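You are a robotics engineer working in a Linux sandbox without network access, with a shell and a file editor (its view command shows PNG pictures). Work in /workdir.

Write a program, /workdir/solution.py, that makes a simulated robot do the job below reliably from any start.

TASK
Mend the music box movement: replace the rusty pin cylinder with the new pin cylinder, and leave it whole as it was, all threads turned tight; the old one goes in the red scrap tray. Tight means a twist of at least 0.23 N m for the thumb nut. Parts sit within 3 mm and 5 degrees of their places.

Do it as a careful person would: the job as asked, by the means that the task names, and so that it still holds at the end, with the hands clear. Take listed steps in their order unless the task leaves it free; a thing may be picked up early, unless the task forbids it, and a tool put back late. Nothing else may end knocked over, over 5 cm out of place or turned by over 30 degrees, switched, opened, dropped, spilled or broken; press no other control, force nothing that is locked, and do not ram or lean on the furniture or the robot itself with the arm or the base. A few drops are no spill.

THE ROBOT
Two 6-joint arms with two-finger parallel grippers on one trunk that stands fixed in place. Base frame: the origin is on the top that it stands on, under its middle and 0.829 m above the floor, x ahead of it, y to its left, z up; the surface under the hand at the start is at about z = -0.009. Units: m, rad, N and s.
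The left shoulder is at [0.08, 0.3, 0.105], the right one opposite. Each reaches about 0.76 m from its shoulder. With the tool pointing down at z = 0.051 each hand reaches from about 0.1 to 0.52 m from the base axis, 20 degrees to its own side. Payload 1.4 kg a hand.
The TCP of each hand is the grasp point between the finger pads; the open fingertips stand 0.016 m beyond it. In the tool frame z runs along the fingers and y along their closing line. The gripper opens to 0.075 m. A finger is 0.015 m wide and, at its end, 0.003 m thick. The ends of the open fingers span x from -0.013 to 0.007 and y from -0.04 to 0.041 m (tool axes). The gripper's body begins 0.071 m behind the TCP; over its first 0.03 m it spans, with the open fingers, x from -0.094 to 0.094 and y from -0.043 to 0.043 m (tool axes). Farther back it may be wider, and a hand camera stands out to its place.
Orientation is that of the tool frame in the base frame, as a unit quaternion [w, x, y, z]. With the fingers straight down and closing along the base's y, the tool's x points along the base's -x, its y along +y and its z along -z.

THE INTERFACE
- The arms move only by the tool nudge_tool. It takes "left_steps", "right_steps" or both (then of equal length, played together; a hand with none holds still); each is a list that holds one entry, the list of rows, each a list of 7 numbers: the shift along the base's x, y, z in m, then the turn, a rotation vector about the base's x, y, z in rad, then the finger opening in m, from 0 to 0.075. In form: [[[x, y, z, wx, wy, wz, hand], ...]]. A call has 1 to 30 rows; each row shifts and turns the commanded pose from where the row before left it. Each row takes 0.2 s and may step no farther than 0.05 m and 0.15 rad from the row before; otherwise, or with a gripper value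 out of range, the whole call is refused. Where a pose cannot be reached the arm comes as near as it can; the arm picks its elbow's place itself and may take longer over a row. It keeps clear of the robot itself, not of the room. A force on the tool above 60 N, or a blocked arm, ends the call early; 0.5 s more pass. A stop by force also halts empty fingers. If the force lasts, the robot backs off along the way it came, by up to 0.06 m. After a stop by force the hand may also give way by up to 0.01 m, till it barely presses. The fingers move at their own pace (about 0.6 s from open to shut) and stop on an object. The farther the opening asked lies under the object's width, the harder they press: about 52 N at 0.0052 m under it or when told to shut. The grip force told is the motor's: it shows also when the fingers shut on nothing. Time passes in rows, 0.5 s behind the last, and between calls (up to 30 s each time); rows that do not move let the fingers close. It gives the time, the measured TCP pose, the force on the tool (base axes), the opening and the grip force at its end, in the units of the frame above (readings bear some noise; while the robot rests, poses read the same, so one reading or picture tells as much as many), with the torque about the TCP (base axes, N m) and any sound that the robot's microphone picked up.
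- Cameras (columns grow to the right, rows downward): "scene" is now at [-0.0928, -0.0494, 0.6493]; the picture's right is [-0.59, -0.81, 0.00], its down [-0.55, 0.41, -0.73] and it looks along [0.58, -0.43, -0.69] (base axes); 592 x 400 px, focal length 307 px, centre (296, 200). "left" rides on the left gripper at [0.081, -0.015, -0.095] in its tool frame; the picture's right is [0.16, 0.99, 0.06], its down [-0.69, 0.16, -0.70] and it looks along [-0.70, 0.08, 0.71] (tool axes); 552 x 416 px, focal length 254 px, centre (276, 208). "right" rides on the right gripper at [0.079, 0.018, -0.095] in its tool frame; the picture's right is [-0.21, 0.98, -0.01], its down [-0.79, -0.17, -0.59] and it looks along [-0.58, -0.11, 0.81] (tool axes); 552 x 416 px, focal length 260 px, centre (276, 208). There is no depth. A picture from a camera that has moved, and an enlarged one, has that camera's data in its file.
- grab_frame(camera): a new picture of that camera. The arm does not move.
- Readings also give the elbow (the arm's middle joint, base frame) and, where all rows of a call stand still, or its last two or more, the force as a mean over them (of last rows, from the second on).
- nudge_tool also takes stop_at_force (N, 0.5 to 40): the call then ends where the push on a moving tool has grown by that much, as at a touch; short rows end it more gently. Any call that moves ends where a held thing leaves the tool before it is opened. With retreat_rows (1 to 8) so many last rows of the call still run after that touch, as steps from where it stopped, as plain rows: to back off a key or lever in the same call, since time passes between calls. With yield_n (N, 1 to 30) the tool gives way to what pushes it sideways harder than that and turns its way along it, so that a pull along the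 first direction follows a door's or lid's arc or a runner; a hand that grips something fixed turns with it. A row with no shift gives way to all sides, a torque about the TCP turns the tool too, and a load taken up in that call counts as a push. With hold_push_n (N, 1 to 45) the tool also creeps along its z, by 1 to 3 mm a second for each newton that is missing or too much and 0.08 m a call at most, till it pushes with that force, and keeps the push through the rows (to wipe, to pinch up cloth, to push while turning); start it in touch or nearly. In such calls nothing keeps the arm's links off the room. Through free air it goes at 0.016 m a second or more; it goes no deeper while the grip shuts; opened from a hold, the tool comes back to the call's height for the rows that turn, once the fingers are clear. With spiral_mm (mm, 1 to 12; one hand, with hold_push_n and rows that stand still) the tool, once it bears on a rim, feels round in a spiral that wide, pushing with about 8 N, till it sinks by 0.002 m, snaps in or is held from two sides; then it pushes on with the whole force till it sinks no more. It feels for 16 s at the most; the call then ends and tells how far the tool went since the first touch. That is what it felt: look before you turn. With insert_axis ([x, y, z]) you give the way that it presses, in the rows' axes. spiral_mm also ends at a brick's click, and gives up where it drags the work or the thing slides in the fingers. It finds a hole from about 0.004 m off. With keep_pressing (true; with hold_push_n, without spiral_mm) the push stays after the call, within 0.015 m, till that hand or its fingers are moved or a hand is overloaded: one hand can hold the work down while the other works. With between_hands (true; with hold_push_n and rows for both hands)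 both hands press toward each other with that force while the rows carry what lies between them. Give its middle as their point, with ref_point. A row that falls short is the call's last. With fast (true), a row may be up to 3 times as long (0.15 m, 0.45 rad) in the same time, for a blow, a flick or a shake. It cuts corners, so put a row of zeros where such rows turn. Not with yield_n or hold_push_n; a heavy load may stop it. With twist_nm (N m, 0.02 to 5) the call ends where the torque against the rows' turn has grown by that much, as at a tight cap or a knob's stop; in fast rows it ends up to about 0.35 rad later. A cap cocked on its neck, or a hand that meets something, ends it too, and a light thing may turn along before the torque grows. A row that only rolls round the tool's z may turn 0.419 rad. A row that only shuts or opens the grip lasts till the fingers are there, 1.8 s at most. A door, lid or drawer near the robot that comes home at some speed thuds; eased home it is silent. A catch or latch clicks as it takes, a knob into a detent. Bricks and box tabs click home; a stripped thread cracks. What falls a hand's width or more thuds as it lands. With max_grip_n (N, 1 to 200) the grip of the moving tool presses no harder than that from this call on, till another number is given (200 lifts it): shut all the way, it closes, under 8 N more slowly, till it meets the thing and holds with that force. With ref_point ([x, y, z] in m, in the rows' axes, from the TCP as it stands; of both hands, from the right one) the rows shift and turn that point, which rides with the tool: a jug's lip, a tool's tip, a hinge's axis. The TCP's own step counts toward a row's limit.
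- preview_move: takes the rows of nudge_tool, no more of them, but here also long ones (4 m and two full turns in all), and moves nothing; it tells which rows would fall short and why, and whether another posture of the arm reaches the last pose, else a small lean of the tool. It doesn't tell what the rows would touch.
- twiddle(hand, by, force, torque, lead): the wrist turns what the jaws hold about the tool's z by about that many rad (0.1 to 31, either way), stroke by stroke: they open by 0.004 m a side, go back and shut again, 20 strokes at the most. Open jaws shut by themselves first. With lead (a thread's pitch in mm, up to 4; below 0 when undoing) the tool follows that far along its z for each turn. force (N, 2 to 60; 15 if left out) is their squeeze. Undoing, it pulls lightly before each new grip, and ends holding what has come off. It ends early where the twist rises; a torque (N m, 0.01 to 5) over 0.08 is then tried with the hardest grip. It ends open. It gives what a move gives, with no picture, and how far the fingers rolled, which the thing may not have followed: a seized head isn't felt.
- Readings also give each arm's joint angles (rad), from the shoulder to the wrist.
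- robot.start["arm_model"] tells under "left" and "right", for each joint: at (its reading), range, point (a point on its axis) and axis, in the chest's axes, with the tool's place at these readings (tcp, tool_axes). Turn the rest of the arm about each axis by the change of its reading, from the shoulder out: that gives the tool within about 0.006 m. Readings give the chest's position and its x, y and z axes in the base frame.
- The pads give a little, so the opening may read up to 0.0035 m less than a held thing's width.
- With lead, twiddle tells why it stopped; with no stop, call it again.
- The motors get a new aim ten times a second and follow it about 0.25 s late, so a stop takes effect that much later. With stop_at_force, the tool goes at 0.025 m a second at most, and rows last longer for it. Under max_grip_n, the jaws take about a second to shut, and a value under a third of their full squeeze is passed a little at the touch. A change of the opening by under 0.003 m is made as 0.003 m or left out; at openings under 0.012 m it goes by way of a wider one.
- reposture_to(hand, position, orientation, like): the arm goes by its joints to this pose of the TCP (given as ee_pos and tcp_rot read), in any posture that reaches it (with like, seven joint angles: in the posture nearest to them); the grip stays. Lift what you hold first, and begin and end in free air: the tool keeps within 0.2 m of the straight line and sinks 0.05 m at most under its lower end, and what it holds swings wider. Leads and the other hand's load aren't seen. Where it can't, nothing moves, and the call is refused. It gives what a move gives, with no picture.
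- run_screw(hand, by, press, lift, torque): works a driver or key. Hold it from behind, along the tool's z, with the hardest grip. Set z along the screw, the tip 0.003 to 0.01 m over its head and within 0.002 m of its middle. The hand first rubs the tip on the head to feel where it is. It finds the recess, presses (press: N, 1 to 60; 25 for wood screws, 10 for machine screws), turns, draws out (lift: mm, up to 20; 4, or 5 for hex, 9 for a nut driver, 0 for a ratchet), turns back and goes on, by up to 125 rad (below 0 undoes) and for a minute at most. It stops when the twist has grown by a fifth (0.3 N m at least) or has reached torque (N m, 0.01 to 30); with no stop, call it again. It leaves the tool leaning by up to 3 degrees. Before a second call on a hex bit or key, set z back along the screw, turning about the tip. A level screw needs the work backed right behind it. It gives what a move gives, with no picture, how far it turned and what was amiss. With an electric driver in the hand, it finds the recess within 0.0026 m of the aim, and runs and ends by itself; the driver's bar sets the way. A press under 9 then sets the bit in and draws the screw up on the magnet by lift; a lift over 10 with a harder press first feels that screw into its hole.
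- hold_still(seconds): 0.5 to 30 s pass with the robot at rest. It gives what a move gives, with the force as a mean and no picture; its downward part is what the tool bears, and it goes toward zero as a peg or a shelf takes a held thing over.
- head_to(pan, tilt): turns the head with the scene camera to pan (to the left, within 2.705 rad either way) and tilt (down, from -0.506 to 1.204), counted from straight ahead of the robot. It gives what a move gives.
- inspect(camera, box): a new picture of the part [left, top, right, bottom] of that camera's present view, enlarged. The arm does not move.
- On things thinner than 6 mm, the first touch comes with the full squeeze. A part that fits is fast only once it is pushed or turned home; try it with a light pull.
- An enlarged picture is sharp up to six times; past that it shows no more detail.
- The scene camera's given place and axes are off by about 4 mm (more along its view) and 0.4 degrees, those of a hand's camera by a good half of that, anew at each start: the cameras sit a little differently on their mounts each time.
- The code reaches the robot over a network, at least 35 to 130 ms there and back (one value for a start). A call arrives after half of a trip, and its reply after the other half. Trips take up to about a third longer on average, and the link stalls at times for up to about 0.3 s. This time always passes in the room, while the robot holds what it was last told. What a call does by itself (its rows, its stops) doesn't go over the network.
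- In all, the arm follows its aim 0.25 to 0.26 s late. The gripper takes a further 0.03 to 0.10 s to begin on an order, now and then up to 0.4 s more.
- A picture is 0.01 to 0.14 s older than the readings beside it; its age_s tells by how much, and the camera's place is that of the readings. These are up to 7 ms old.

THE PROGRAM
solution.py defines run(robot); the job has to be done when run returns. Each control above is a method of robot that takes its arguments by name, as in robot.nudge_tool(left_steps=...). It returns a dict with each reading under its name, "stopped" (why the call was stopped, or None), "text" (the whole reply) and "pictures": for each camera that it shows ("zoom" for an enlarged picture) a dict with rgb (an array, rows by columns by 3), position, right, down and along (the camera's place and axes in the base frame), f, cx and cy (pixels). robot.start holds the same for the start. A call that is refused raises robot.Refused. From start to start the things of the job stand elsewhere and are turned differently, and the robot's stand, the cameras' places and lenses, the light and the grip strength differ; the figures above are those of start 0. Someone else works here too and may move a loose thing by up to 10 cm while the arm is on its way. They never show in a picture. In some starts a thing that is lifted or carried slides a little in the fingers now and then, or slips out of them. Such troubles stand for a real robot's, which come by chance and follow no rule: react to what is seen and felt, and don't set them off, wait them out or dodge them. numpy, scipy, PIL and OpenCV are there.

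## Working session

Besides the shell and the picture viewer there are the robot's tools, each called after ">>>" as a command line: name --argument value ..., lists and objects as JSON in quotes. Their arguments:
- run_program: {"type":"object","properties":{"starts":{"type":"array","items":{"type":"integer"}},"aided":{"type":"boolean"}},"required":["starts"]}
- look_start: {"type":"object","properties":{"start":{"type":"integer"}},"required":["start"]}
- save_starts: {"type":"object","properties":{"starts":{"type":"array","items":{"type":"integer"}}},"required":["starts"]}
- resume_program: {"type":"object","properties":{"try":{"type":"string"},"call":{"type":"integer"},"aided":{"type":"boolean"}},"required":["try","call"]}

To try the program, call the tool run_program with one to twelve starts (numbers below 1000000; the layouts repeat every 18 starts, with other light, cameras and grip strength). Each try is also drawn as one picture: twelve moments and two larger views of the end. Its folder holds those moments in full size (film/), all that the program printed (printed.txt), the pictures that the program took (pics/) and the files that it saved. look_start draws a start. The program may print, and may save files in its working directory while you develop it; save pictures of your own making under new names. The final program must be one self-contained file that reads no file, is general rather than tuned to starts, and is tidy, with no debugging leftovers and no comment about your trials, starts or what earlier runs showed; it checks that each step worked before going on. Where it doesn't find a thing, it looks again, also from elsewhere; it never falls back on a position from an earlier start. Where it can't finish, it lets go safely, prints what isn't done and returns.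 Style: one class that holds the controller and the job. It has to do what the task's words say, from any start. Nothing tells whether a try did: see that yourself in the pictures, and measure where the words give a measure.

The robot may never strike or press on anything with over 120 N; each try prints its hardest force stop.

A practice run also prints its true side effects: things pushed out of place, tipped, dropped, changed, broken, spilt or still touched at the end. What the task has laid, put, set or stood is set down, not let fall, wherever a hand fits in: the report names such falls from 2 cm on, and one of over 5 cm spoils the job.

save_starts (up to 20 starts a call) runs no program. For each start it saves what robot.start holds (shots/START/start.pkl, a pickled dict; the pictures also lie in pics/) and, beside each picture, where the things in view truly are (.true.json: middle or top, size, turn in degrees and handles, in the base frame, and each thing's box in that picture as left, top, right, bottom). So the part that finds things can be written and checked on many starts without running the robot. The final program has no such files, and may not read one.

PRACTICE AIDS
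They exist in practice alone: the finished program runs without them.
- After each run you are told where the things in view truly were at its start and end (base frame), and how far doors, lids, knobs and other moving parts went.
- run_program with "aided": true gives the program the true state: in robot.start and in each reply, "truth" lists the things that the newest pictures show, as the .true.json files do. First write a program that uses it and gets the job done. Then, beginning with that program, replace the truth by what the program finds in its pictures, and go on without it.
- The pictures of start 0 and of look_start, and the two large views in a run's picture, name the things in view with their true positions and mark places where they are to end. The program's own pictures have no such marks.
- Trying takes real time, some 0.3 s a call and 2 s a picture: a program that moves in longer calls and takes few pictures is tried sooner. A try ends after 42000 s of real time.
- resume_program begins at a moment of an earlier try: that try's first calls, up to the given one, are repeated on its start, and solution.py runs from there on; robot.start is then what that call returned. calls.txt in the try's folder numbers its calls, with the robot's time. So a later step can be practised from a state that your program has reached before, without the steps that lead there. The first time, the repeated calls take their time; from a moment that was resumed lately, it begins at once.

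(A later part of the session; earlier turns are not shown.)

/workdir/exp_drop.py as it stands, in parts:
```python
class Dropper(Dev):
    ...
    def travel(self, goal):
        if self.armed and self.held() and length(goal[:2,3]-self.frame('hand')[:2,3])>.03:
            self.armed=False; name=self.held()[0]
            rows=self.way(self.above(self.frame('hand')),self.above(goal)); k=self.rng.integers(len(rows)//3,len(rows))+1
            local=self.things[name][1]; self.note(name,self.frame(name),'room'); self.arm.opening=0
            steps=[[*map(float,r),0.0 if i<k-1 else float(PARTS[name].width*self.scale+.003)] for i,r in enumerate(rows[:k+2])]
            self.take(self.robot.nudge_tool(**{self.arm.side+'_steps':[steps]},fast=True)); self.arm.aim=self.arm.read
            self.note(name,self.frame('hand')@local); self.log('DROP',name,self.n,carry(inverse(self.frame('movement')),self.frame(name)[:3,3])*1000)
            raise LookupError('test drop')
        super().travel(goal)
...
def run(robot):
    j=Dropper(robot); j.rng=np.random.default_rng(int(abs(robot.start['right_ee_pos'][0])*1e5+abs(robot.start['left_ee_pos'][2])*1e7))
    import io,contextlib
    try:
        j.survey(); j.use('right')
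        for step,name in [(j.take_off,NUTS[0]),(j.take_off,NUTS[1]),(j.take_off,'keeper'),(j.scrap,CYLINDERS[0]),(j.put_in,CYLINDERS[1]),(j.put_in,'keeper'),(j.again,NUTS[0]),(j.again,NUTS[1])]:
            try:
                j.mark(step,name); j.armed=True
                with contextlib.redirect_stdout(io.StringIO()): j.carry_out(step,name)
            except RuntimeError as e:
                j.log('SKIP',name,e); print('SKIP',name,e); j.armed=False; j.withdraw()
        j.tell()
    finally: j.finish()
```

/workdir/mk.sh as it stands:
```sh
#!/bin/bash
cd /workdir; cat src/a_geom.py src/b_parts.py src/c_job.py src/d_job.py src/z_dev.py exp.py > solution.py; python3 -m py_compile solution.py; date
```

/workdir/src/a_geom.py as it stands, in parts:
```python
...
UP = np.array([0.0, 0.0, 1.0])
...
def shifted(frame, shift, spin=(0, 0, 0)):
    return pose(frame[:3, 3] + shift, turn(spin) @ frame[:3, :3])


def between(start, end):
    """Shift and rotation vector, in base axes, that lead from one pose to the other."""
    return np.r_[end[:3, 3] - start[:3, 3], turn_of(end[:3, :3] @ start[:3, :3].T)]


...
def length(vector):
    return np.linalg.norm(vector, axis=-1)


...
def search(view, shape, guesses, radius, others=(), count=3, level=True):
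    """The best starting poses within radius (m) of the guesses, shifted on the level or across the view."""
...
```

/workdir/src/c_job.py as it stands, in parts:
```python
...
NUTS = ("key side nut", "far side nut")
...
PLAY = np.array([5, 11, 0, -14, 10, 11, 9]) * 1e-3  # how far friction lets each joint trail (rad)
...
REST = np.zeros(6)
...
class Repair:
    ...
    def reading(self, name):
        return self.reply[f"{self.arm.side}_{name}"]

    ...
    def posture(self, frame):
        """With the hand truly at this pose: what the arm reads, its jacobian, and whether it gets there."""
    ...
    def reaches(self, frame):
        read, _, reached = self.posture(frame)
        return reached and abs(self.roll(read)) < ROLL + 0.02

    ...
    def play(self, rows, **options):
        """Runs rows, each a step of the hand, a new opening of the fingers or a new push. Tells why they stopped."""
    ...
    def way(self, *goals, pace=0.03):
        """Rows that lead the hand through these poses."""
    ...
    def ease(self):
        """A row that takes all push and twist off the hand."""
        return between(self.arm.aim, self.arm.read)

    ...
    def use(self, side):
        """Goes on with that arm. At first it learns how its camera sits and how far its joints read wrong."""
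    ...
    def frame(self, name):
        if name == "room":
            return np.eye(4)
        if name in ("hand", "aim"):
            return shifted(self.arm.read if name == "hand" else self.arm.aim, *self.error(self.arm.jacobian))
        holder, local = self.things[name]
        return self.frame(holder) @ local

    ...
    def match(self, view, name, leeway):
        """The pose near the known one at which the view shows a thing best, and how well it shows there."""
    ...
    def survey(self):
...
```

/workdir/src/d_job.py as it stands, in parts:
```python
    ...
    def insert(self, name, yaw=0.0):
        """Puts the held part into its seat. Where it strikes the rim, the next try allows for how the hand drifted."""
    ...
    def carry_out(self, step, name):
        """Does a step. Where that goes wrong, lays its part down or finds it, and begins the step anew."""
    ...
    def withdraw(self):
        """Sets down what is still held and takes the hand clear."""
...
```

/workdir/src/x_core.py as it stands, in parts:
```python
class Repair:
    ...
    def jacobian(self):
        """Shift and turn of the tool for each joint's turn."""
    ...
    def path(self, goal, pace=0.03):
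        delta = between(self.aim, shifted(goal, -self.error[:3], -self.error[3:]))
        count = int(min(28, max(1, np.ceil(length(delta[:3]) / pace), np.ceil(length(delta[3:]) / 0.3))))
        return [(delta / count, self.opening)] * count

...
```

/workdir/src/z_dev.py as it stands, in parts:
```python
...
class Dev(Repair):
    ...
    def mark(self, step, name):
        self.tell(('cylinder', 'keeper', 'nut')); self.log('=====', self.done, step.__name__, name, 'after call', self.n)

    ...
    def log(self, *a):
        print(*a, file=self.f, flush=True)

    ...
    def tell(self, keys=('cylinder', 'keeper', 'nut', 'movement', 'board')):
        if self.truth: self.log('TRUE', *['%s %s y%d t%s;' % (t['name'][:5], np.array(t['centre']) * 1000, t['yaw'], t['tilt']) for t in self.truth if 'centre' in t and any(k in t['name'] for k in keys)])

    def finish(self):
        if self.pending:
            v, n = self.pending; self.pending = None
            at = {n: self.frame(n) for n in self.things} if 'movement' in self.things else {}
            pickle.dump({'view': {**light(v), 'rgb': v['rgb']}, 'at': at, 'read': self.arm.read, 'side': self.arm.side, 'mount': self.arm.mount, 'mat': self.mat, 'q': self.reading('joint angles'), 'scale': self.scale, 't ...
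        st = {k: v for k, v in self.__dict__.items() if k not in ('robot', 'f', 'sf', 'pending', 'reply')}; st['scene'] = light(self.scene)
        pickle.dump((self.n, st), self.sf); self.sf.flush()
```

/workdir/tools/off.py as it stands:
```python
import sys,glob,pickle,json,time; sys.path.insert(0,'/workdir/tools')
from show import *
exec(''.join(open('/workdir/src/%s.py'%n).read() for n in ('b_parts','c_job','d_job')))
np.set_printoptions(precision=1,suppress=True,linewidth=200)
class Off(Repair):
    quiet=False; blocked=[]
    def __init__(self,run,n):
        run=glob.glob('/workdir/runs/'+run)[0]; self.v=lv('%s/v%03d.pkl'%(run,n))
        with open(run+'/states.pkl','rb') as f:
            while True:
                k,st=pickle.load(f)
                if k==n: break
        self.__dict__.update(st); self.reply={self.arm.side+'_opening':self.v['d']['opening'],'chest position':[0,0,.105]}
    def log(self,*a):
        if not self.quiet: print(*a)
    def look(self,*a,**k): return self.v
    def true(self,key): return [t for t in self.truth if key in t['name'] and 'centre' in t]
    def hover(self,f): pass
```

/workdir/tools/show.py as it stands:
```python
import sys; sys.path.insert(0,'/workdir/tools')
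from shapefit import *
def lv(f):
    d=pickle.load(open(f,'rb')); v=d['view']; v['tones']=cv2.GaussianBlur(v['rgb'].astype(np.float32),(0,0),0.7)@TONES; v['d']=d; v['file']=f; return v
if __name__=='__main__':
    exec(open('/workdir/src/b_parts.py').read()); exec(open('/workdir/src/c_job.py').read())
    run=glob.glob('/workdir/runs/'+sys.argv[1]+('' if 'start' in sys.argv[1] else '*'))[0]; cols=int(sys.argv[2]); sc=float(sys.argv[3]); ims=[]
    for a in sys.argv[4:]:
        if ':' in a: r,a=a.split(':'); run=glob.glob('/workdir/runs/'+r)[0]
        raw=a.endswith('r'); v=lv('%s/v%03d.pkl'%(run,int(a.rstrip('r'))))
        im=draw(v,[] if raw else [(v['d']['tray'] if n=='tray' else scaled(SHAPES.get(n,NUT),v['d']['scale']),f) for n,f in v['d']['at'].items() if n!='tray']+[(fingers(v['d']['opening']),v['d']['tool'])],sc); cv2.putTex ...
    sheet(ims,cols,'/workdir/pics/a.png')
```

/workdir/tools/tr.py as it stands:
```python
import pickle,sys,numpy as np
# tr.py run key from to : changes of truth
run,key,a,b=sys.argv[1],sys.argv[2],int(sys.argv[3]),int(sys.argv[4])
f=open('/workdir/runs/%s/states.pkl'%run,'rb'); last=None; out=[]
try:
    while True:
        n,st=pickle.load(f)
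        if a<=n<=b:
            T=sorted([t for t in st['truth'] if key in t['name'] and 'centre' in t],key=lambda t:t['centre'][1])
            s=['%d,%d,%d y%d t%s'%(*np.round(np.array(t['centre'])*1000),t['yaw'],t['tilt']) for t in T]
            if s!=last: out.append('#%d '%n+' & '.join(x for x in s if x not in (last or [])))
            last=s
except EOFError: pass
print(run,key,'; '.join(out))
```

>>> resume_program --try "045_start70" --call 294 --aided true

```text
start 70: the program ran to its end; ended at 719 s after 98 calls; force stops 0; side effects: the hand isn't clear of music keeper; picture: runs/046_start70/film.png
truly, at the start (base frame, m): new pin cylinder middle [0.42, -0.215, 0.025], turned -79.0 degrees; bearing keeper middle [0.387, -0.003, 0.058], turned -86.0 degrees; thumb nut middle [0.373, 0.057, 0.06], turned -60.0 degrees; thumb nut middle [0.383, -0.065, 0.059], turned 19.0 degrees; rusty pin cylinder middle [0.378, -0.004, 0.045], turned -86.0 degrees; red scrap tray top [0.328, -0.23, 0.007], turned -79.0 degrees; roller heater switch middle [0.415, 0.3, 0.023], turned to -0.0 degrees (shut 0.0, open 50.0); roller heater lid middle [0.469, 0.387, 0.097], turned to -0.0 degrees (shut 0.0, open 95.0); curling wand switch middle [0.366, -0.392, 0.04], turned to -0.0 degrees (shut 0.0, open 50.0); red scrap tray middle [0.328, -0.23, 0.01], turned -79.0 degrees; roller heater middle [0.47, 0.387, 0.03], turned -79.0 degrees; hair dryer switch middle [0.292, 0.401, 0.043], turned to -0.0 degrees (shut 0.0, open 50.0); wax heat dial middle [0.417, 0.147, 0.035], turned to 0.0 degrees (shut 0.0, open 140.0); wax warmer middle [0.503, 0.164, 0.033], turned -79.0 degrees; hair dryer middle [0.281, 0.366, 0.031], turned -79.0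 degrees; rechargeable cell middle [0.497, -0.4, 0.004], turned -75.0 degrees
truly, at the end (base frame, m): new pin cylinder middle [0.377, -0.004, 0.045], turned -85.0 degrees; bearing keeper middle [0.386, -0.002, 0.058], turned -85.0 degrees; thumb nut middle [0.26, -0.02, 0.009], turned 168.0 degrees; thumb nut middle [0.305, -0.118, 0.009], turned -58.0 degrees; rusty pin cylinder middle [0.33, -0.234, 0.019], turned -80.0 degrees; red scrap tray top [0.328, -0.23, 0.007], turned -79.0 degrees; music box movement middle [0.373, -0.004, 0.033], turned -85.0 degrees; red scrap tray middle [0.328, -0.23, 0.01], turned -79.0 degrees; repair board middle [0.352, -0.109, 0.012], turned -79.0 degrees; curling wand switch middle [0.366, -0.392, 0.04], turned to -0.0 degrees (shut 0.0, open 50.0); wax heat dial middle [0.417, 0.147, 0.035], turned to 0.0 degrees (shut 0.0, open 140.0); nail lamp middle [0.553, -0.04, 0.048], turned -79.0 degrees; wax warmer middle [0.503, 0.164, 0.033], turned -79.0 degrees; nail lamp button middle [0.583, -0.09, 0.104], slid to -0.0 (shut 0.0, open 0.003); curling wand middle [0.39, -0.489, 0.014], turned -79.0 degrees; rechargeable cell middle [0.497, -0.4, 0.004], turned -75.0 degrees
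truly, parts that move: roller heater switch turns from 0 (shut) to 50 (open) degrees: -0 at the start, -0 to -0 on the way, -0 at the end; roller heater lid turns from 0 (shut) to 95 (open) degrees: -0 at the start, -0 to -0 on the way, -0 at the end; curling wand switch turns from 0 (shut) to 50 (open) degrees: -0 at the start, -0 to -0 on the way, -0 at the end; hair dryer switch turns from 0 (shut) to 50 (open) degrees: -0 at the start, -0 to -0 on the way, -0 at the end; wax heat dial turns from 0 (shut) to 140 (open) degrees: 0 at the start, 0 to 0 on the way, 0 at the end; nail lamp button slides from 0 (shut) to 3 (open) mm: -0 at the start, -0 to -0 on the way, -0 at the end; sprung minus contact slides from 0 (shut) to 4 (open) mm: -0 at the start, -0 to -0 on the way, -0 at the end
The new cylinder is in, the keeper is on, both nuts are tight and the rusty cylinder is in the tray.
```

```bash
cd /workdir && ./dl 046_start70; python3 tools/tr.py 046_start70 keeper 290 900 | cut -c1-900; for s in 044_start62 045_start74 045_start88; do ./lg $s | grep -B4 "left the tool" | cut -c1-170; n=$(./lg $s | grep "left the tool" | grep -oE "#[0-9]+" | head -1 | tr -d '#'); python3 tools/tr.py $s keeper $((n-3)) $((n+3)); done
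```

```text
===== 5 put_in keeper after call 306
046_start70 keeper #294 332,-10,40 y-80 t33; #314 331,-10,40 y-80 t33; #315 330,-8,56 y-80 t32; #317 387,-4,93 y-85 t3; #320 388,-2,79 y-83 t0; #321 387,-2,77 y-83 t0; #322 389,-3,76 y-83 t0; #325 390,-5,82 y-85 t1; #328 393,-8,81 y-85 t2; #329 388,-4,78 y-85 t0; #330 385,-3,74 y-85 t1; #333 387,-3,79 y-85 t0; #336 382,0,74 y-84 t2; #339 386,-2,81 y-84 t1; #342 390,-6,78 y-85 t0; #343 387,-4,75 y-85 t1; #346 391,-7,81 y-85 t1; #349 390,-6,77 y-85 t0; #350 391,-7,77 y-85 t1; #351 393,-8,80 y-85 t1; #354 393,-6,80 y-85 t1; #355 390,-4,76 y-85 t0; #360 391,-4,77 y-85 t0; #361 384,-1,79 y-85 t0; #362 377,2,75 y-85 t2; #365 385,-3,86 y-85 t1; #368 382,-1,81 y-85 t1; #371 384,-1,83 y-85 t0; #374 385,-4,86 y-85 t1; #376 387,-5,75 y-85 t0; #379 386,-3,73 y-85 t1; #380 387,-4,75 y-85 t1; #382 386,-3,73 y-85 t1; #383 387,-4,74 y-85 t1; #384 386,-2,62 y-85 t1; #387 386,-2,58 y-85 t0
 #231 r=[-0.3 0.3 -23] [0.1 0.1 -0.1] n12 op25 -> t436 [301.2 -119.1 28.5] [0 -4.1 17.3] F [-2 -1 0] Mz 0.04 op 24.9 0 
settle [-0.7 0.1 -1.3] [-0.2 0.3 0.1] F2.1
#232 keeper [-0.6 0.4 0.1] [0 0 0.1] S0.78 hand [21.2 0.9 23.1]
 #233 max_g=40 r=[0 0 0] [0 0 0] n1 op0 -> t439 [300.8 -119 28.6] [0 -3.9 17.2] F [-2 -1 0] Mz 0.05 op 10.4 32 
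 #234 r=[-0.2 -0.1 23.1] [0 0 0] n14 op0 -> t442 [302 -119.9 49.2] [-0.3 -4 17.1] F [1 2 0] Mz 0.01 op 0.0 22 stopped in row 14 (right hand): the held thing left the tool
044_start62 keeper #231 288,-130,14 y-77 t0; #233 288,-131,14 y-77 t0; #234 291,-131,14 y-76 t0
 #171 max_g=40 r=[0 0 0] [0 0 0] n1 op0 -> t355 [362.9 -186.7 68.2] [1.2 -1.4 -11] F [3 0 1] Mz 0.01 op 10.5 38 
 #172 r=[0 0 23] [0 0 0] n14 op0 -> t358 [362.5 -187.5 85.1] [1.1 -0.9 -11.1] F [-1 -1 -3] Mz 0.0 op 10.5 38 
#173 keeper [0.1 0.4 0.3] [-0.3 0 0] S0.79 hand [21.3 0 23.5]
parking keeper [-88 110] gap 14.7 0 lean 0 yaw 4
 #174 r=[-111.7 39.8 18.4] [0.3 0.2 13.9] n6 op0 -> t361 [252.6 -150.2 109.4] [1.4 -0.5 2.2] F [-1 0 0] Mz -0.04 op 0.0 39 stopped in row 6 (right hand): the held thing l
045_start74 keeper #171 349,-188,55 y-99 t0; #172 349,-189,72 y-99 t1; #174 261,-167,19 y-88 t20; #175 261,-167,19 y-88 t19
#276 keeper [0.9 0.2 -0.2] [0 0 -0.3] S0.82 hand [22.4 0.2 18.4]
 #277 max_g=40 r=[0 0 0] [0 0 0] n1 op0 -> t527 [302.4 -15.1 26.5] [0.1 -10.5 13.5] F [-1 1 1] Mz -0.02 op 10.3 33 
 #278 r=[0.1 0.1 23] [0 0 0] n14 op0 -> t531 [300 -16.8 44.8] [-0.6 -9.9 13.4] F [3 2 -1] Mz 0.0 op 10.3 33 
#279 keeper [0.3 0.1 0.1] [-0.2 -0.1 -0.1] S0.79 hand [22.3 0.4 18.4]
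 #280 r=[96.7 7.8 55.9] [0.4 0.4 -4.9] n8 op0 -> t533 [308.4 -13.6 119.9] [-0.1 -10.5 12.9] F [0 1 1] Mz 0.02 op 0.0 30 stopped in row 4 (right hand): the held thing left
045_start88 keeper #277 287,-11,13 y-79 t0; #278 286,-13,30 y-79 t1; #280 298,-12,12 y-77 t0
```

```bash
cd /workdir && ./lg 046_start70 | awk -v a=313 -v b=345 'match($0,/^ ?#[0-9]+/){n=substr($0,RSTART,RLENGTH); gsub(/[ #]/,"",n); n+=0} n>=a && n<=b' | sed 's/ -> t[0-9]*/ ->/; s/ hand \[.*//; s/ Mz.*op/ op/' | cut -c1-150
```

```text
#313 keeper [0.1 0.1 0.8] [0 0 0.2] S0.80
 #314 max_g=40 l=[0 0 0] [0 0 0] n1 op0 -> [331.6 -20.7 66.9] [3 -33.1 38.9] F [-2 3 0] op 9.9 35 
 #315 l=[-0.2 0.2 23.1] [0 0 0] n14 op0 -> [330.1 -18.3 83.5] [3.6 -32.5 38.9] F [0 0 -2] op 9.9 35 
#316 keeper [0.5 0.6 -0.3] [-0.2 0.5 0.2] S0.81
 #317 l=[67.5 10.3 20.6] [-5.4 29.4 -7.7] n6 op0 -> [398.5 -10 112.9] [-4.8 -4.1 31.2] F [-1 1 0] op 9.9 35 
#318 movement [0.2 1.8 -0.7] [0 0.1 0.3] S0.73
#319 keeper [-0.1 0.2 0] [-0.1 0 0] S0.75
LINE [-0.8 1.5 -13.2] [1.4 2.3 -0.1]
 #320 l=[0.6 1.6 -13.4] [1.7 1.8 0.3] n12 op0 -> [400 -7.9 98.7] [-3.3 -2.1 31.3] F [-3 1 0] op 9.7 36 
settle [1.1 1.3 0.7] [0.1 -0.3 0.1] F3.2
 #321 l=[-0.7 -0.8 -0.4] [-0.1 0.1 0] n12 op0 -> [399.1 -8.2 96.1] [-3.2 -1.8 31.4] F [-6 5 -4] op 9.7 35 
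settle [0.2 1 -1.9] [0.3 0 0.2] F8.3
 #322 l=[-0.1 -0.6 1.2] [-0.1 0 -0.1] n12 op0 -> [400.2 -9.6 95.6] [-3.4 -1.9 31.3] F [4 -4 2] op 9.7 36 
settle [1.3 -0.4 -2.4] [0.1 -0.1 0] F5.6
#323 movement [-0.8 -1 0.5] [0 0 -0.1] S0.69
#324 keeper [-0.1 -0.9 0.1] [0 0.1 1.9] S0.75
LINE [-2 0.3 2.9] [-0.1 -0.1 -2.1]
 #325 l=[-1.6 -0.5 1.9] [0 -0.2 -2] n12 op0 -> [400.5 -11.4 101] [-4 -2.7 29.4] F [-4 3 -3] op 9.7 35 
settle [2.4 -1.5 2.6] [-0.5 -0.7 0.1] F6.2
#326 movement [-0.8 0.3 -0.4] [0.1 0.1 -0.1] S0.73
#327 keeper [0.1 0.1 -0.1] [0 -0.3 0] S0.78
LINE [-3.6 1.8 -2.4] [0.5 1.1 -0.3]
 #328 l=[-0.6 -0.1 -0.5] [0.1 0.4 -0.1] n12 op0 -> [403 -14.7 100.5] [-4.5 -2.8 29.1] F [-3 2 -2] op 9.7 36 
settle [5.6 -4.7 2.5] [-1.1 -1.2 0] F3.6
 #329 l=[-3 2.8 -1.5] [0.5 0.6 0] n12 op0 -> [399.1 -10.7 97.2] [-3.6 -2 29.1] F [-1 1 -1] op 9.7 35 
settle [1.7 -0.7 -0.8] [-0.2 -0.4 0] F2.1
 #330 l=[-1 0.4 0.5] [0.1 0.2 0] n12 op0 -> [396 -8.8 93.4] [-3 -1.1 29.2] F [-3 2 -3] op 9.7 36 
settle [-1.4 1.2 -4.6] [0.4 0.4 0] F4.7
#331 movement [-0.3 1.1 0.7] [0.1 0.2 0.1] S0.73
#332 keeper [-0.1 -0.1 0.1] [-0.1 0.2 0.1] S0.78
LINE [1.5 -0.4 4.8] [-0.2 -0.6 -0.1]
 #333 l=[-0.1 1 0.6] [0.2 -0.1 0] n12 op0 -> [397.5 -8.4 98.4] [-3.5 -1.7 29.3] F [-6 4 -3] op 9.9 36 
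settle [0.2 0.6 -0.2] [-0.2 -0.1 0.1] F7.6
#334 movement [-0.4 -0.1 -0.3] [0.1 0.1 0] S0.74
#335 keeper [0 0 0] [0.1 -0.1 0.1] S0.73
LINE [0.1 -0.1 -0.3] [0.2 0.3 -0.1]
 #336 l=[0.1 -0.1 -13] [0 0 0] n9 op0 -> [393.8 -6.4 92] [-3.2 -1.2 29.3] F [2 -3 3] op 9.9 36 
#337 movement [1.6 -1.1 -0.5] [-0.1 -0.3 0] S0.75
#338 keeper [-0.1 -0.5 0.3] [-0.1 0.8 1] S0.76
SINK [-3.5 -59.4 15.7] [-6.4 66.6 16]
 #339 l=[-0.1 0.1 11.9] [0 0 0] n8 op0 -> [396.8 -8 99.7] [-3.4 -2 29.3] F [-2 2 -2] op 9.9 36 
#340 movement [-1.4 1.3 0.3] [0.1 0.2 0] S0.74
#341 keeper [0 0 0] [0 0 0] S0.75
LINE [3 -2.3 -2.1] [0.3 -0.7 -1.3]
 #342 l=[1.5 -2.1 0.7] [0.3 -0.9 -1.2] n12 op0 -> [400.9 -12.4 97.6] [-3.3 -3 28.2] F [1 -1 -1] op 9.9 35 
settle [1.9 -1.6 -0.4] [-0.1 -0.5 0.2] F1.8
 #343 l=[-1.2 1 0.3] [0.1 0.2 -0.1] n12 op0 -> [396.8 -10.3 94.1] [-2.8 -2 27.9] F [-3 3 -3] op 9.9 36 
settle [-2.2 0.5 -3.9] [0.3 0.5 -0.1] F5.0
#344 movement [-0.3 0 0.3] [0 0.1 0] S0.75
#345 keeper [-0.1 0 0.2] [-0.3 0.3 -0.1] S0.76
LINE [2.3 -0.8 3.5] [0.1 -0.7 0.2]
```

```bash
cd /workdir && cat > /tmp/t2.py <<'E'
import sys; sys.path.insert(0,'/workdir/tools')
from off import *
np.set_printoptions(precision=3)
for n in (319,324,327,332,335,338,341,345):
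    o=Off('046_start70',n); d=o.v['d']; print(n,d['side'],np.array(d['q']), o.reaches(o.frame('aim')), between(o.arm.aim,o.arm.read)[:3]*1000)
print(np.array(o.arm.model['range']).T)
print(o.arm.jacobian@PLAY*1000, o.arm.offsets)
E
python3 /tmp/t2.py; ./lg 046_start70 | grep merits
```

```text
319 left [0.644 0.756 0.    0.836 1.442 1.546 1.192] True [0.27  0.777 1.225]
324 left [0.639 0.813 0.    0.801 1.464 1.545 1.189] True [ 0.573 -0.008 -0.972]
327 left [0.644 0.813 0.    0.782 1.468 1.543 1.159] True [ 2.474 -1.464  2.586]
332 left [0.644 0.82  0.    0.801 1.475 1.539 1.155] True [-1.302  1.233 -4.524]
335 left [0.642 0.81  0.    0.796 1.475 1.541 1.154] True [-0.563 -0.283  0.099]
338 left [0.642 0.787 0.    0.864 1.44  1.539 1.155] True [-4.22   2.214  6.599]
341 left [0.642 0.803 0.    0.803 1.473 1.543 1.154] True [-1.198  0.795  2.551]
345 left [0.649 0.824 0.    0.787 1.473 1.552 1.138] True [-1.972  0.514 -3.634]
[[-2.583 -1.536  0.     0.035 -1.536  0.035 -2.059]
 [ 3.019  2.059  0.     3.054  1.536  3.107  2.059]]
[-0.131 -0.688 -1.806 12.67  -0.613  4.617] [ 0.005  0.006 -0.     0.003  0.011  0.01  -0.016  0.004 -0.01   0.   ]
merits keeper {'right': 0.0 'left': np.float64(0.884531551375427)}
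```

```bash
cd /workdir && cat > tools/settles.py <<'E'
import glob,re,sys,numpy as np
for run in sorted(sum([glob.glob('/workdir/runs/%s*'%a) for a in sys.argv[1:]],[])):
    L=open(run+'/log.txt').read().split('\n'); S={'r':[],'l':[]}; side='r'; sinks=0; lines=0
    for l in L:
        m=re.search(r' ([rl])=\[',l)
        if m: side=m[1]
        m=re.match(r'settle \[(.*?)\] \[(.*?)\] F([\d.]+)',l)
        if m: S[side].append((np.linalg.norm([float(x) for x in m[1].split()]),float(m[3])))
        sinks+=l.startswith('SINK'); lines+=l.startswith('LINE')
    print(run[-11:],*['%s n%d miss %.1f/%.1f F %.1f/%.1f;'%(k,len(v),*np.percentile(np.array(v)[:,0],[50,90]),*np.percentile(np.array(v)[:,1],[50,90])) for k,v in S.items() if v],'lines',lines,'sinks',sinks)
E
python3 tools/settles.py 044 045 046
```

```text
044_start57 r n83 miss 1.6/2.6 F 2.0/4.7; lines 16 sinks 6
044_start58 r n44 miss 1.1/2.3 F 1.6/2.9; lines 11 sinks 6
044_start60 r n46 miss 1.2/2.0 F 1.9/3.3; lines 11 sinks 5
044_start61 r n45 miss 1.0/2.2 F 1.4/2.8; lines 14 sinks 5
044_start62 r n66 miss 1.5/2.4 F 1.9/4.9; lines 17 sinks 7
044_start63 r n40 miss 1.2/2.3 F 1.6/3.4; lines 12 sinks 5
044_start64 r n40 miss 1.3/1.9 F 1.5/3.4; lines 10 sinks 5
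044_start65 r n50 miss 1.3/2.6 F 1.7/4.3; lines 15 sinks 7
044_start66 r n56 miss 1.2/2.4 F 1.5/3.1; lines 12 sinks 6
044_start67 r n51 miss 1.1/1.8 F 1.5/3.0; lines 14 sinks 5
044_start68 r n50 miss 1.4/2.2 F 1.9/3.7; lines 14 sinks 6
044_start69 r n65 miss 1.2/2.3 F 1.5/3.3; lines 14 sinks 7
045_start70 r n18 miss 1.4/2.8 F 1.7/4.2; l n20 miss 1.3/2.0 F 3.2/5.0; lines 5 sinks 1
045_start71 r n47 miss 1.2/2.5 F 1.5/4.2; lines 11 sinks 6
045_start72 r n35 miss 1.2/1.9 F 1.7/4.0; lines 10 sinks 5
045_start73 r n37 miss 1.0/1.6 F 1.4/2.7; lines 10 sinks 5
045_start74 r n51 miss 1.1/8.0 F 1.4/2.8; lines 30 sinks 11
045_start75 r n58 miss 1.4/2.8 F 2.0/5.0; lines 12 sinks 5
045_start76 r n55 miss 1.1/2.4 F 1.6/3.9; lines 18 sinks 7
045_start77 r n57 miss 1.5/3.0 F 1.9/4.8; lines 15 sinks 6
045_start78 r n35 miss 1.1/2.1 F 1.8/2.8; lines 9 sinks 5
045_start79 r n45 miss 1.1/2.3 F 1.6/3.3; lines 15 sinks 6
045_start80 r n60 miss 1.4/2.9 F 2.3/4.1; lines 13 sinks 5
045_start88 r n42 miss 1.4/3.0 F 2.5/4.5; l n44 miss 1.8/3.0 F 2.2/4.5; lines 20 sinks 8
046_start70 l n31 miss 3.1/7.2 F 4.5/8.0; lines 15 sinks 4
```

```bash
cd /workdir && cat > exp.py <<'E'
def run(robot):
    j=Dev(robot,resume=('046_start70',319)); rng=np.random.default_rng(1)
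    try:
        base=shifted(j.frame('aim'),0*UP)
        def slow(goal,first,last,count):
            sw=np.r_[0,np.linspace(first,last,count)*(-1)**np.arange(count,0,-1),0]
            d=np.outer(np.diff(sw),j.posture(goal)[1]@PLAY)
            return [r for x in d for r in (x,REST)][:-1]
        def quick(goal,first,last,count):
            sw=np.r_[0,np.linspace(first,last,count)*(-1)**np.arange(count,0,-1),0]
            return list(np.outer(np.diff(sw),j.posture(goal)[1]@PLAY))
        offs=rng.uniform(-1,1,(8,3))*[.005,.005,.005]
        for nm,fn,a in (('q',quick,(2.2,.8,10)),('q',quick,(3,.8,14)),('q',quick,(2.2,.2,14)),('q',quick,(3,.3,24)),('q',quick,(1.5,.3,10)),('s',slow,(2.2,.8,10)),('s',slow,(2.2,.3,12))):
            M=[];F=[]
            for o in offs:
                g=shifted(base,o); j.play(j.way(g)+fn(g,*a),fast=True); M.append(j.ease()[:3]*1000); F.append(length(j.reading('ft_force')))
            print(nm,a,np.mean(M,0),np.std(M,0),np.round(F,0))
    finally: j.finish()
E
./mk.sh
```

```text
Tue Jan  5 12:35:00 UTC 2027
```

>>> resume_program --try "046_start70" --call 319

```text
start 70: the program ran to its end; ended at 860 s after 57 calls; force stops 0; side effects: music keeper is still touched; picture: runs/047_start70/film.png
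truly, at the start (base frame, m): new pin cylinder middle [0.42, -0.215, 0.025], turned -79.0 degrees; bearing keeper middle [0.387, -0.003, 0.058], turned -86.0 degrees; thumb nut middle [0.373, 0.057, 0.06], turned -60.0 degrees; thumb nut middle [0.383, -0.065, 0.059], turned 19.0 degrees; rusty pin cylinder middle [0.378, -0.004, 0.045], turned -86.0 degrees; red scrap tray top [0.328, -0.23, 0.007], turned -79.0 degrees; roller heater switch middle [0.415, 0.3, 0.023], turned to -0.0 degrees (shut 0.0, open 50.0); roller heater lid middle [0.469, 0.387, 0.097], turned to -0.0 degrees (shut 0.0, open 95.0); curling wand switch middle [0.366, -0.392, 0.04], turned to -0.0 degrees (shut 0.0, open 50.0); red scrap tray middle [0.328, -0.23, 0.01], turned -79.0 degrees; roller heater middle [0.47, 0.387, 0.03], turned -79.0 degrees; hair dryer switch middle [0.292, 0.401, 0.043], turned to -0.0 degrees (shut 0.0, open 50.0); wax heat dial middle [0.417, 0.147, 0.035], turned to 0.0 degrees (shut 0.0, open 140.0); wax warmer middle [0.503, 0.164, 0.033], turned -79.0 degrees; hair dryer middle [0.281, 0.366, 0.031], turned -79.0 degrees; rechargeable cell middle [0.497, -0.4, 0.004], turned -75.0 degrees
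truly, at the end (base frame, m): new pin cylinder middle [0.378, -0.005, 0.045], turned -85.0 degrees; bearing keeper middle [0.389, -0.005, 0.097], turned -80.0 degrees; thumb nut middle [0.261, -0.02, 0.009], turned 168.0 degrees; thumb nut middle [0.305, -0.118, 0.009], turned -58.0 degrees; rusty pin cylinder middle [0.33, -0.234, 0.019], turned -80.0 degrees; red scrap tray top [0.328, -0.23, 0.007], turned -79.0 degrees; music box movement middle [0.373, -0.004, 0.033], turned -85.0 degrees; red scrap tray middle [0.328, -0.23, 0.01], turned -79.0 degrees; curling wand switch middle [0.366, -0.392, 0.04], turned to -0.0 degrees (shut 0.0, open 50.0); repair board middle [0.352, -0.109, 0.012], turned -79.0 degrees; wax heat dial middle [0.417, 0.147, 0.035], turned to 0.0 degrees (shut 0.0, open 140.0); nail lamp middle [0.553, -0.04, 0.048], turned -79.0 degrees; nail lamp button middle [0.583, -0.09, 0.104], slid to -0.0 (shut 0.0, open 0.003); wax warmer middle [0.503, 0.164, 0.033], turned -79.0 degrees; curling wand middle [0.39, -0.489, 0.014], turned -79.0 degrees; rechargeable cell middle [0.497, -0.4, 0.004], turned -75.0 degrees
truly, parts that move: roller heater switch turns from 0 (shut) to 50 (open) degrees: -0 at the start, -0 to -0 on the way, -0 at the end; roller heater lid turns from 0 (shut) to 95 (open) degrees: -0 at the start, -0 to -0 on the way, -0 at the end; curling wand switch turns from 0 (shut) to 50 (open) degrees: -0 at the start, -0 to -0 on the way, -0 at the end; hair dryer switch turns from 0 (shut) to 50 (open) degrees: -0 at the start, -0 to -0 on the way, -0 at the end; wax heat dial turns from 0 (shut) to 140 (open) degrees: 0 at the start, 0 to 0 on the way, 0 at the end; sprung minus contact slides from 0 (shut) to 4 (open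) mm: -0 at the start, -0 to -0 on the way, -0 at the end; nail lamp button slides from 0 (shut) to 3 (open) mm: -0 at the start, -0 to -0 on the way, -0 at the end
q (2.2, 0.8, 10) [ 1.1  1.7 -2.4] [0.6 0.5 1.4] [ 4.  1. 10.  2.  3.  1.  4.  3.]
q (3, 0.8, 14) [ 1.3  1.4 -2.5] [0.6 0.3 1.4] [3. 5. 4. 4. 2. 3. 5. 6.]
q (2.2, 0.2, 14) [ 1.7  1.1 -1.9] [0.7 0.9 1.4] [4. 3. 2. 3. 5. 5. 5. 7.]
q (3, 0.3, 24) [ 2.2  0.3 -0.4] [1.2 0.6 2.3] [4. 5. 2. 3. 2. 5. 1. 3.]
q (1.5, 0.3, 10) [ 3.7  0.4 -0.1] [1.3 1.1 2.2] [3. 5. 7. 1. 5. 7. 2. 6.]
s (2.2, 0.8, 10) [3.7 1.  0.1] [1.8 1.6 2.1] [1. 1. 3. 3. 8. 2. 7. 7.]
s (2.2, 0.3, 12) [3.8 1.5 0.1] [1.7 1.4 1.1] [4. 1. 3. 3. 3. 5. 7. 1.]
```

```bash
cd /workdir && python3 - <<'E'
s=open('exp_drop.py').read()
s=s.replace("j.survey(); j.use('right')","j.survey()")
open('exp_drop.py','w').write(s)
s=s[:s.index("        for step,name in [")]+'''        for i,(step,name) in enumerate([(j.take_off,NUTS[0]),(j.take_off,NUTS[1])]+[(j.take_off,'keeper'),(j.put_in,'keeper')]*3):
            try:
                j.mark(step,name); j.armed=i>1
                with contextlib.redirect_stdout(io.StringIO()): j.carry_out(step,name)
            except RuntimeError as e:
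                j.log('SKIP',name,e); print('SKIP',i,name,e); j.armed=False; break
        j.withdraw(); j.tell()
    finally: j.finish()
'''
s=s.replace("k=self.rng.integers(len(rows)//3,len(rows))+1","k=self.rng.integers(0,len(rows))+1")
open('exp_keeper.py','w').write(s); open('exp.py','w').write(s)
E
./mk.sh
```

```text
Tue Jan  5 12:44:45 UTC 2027
```

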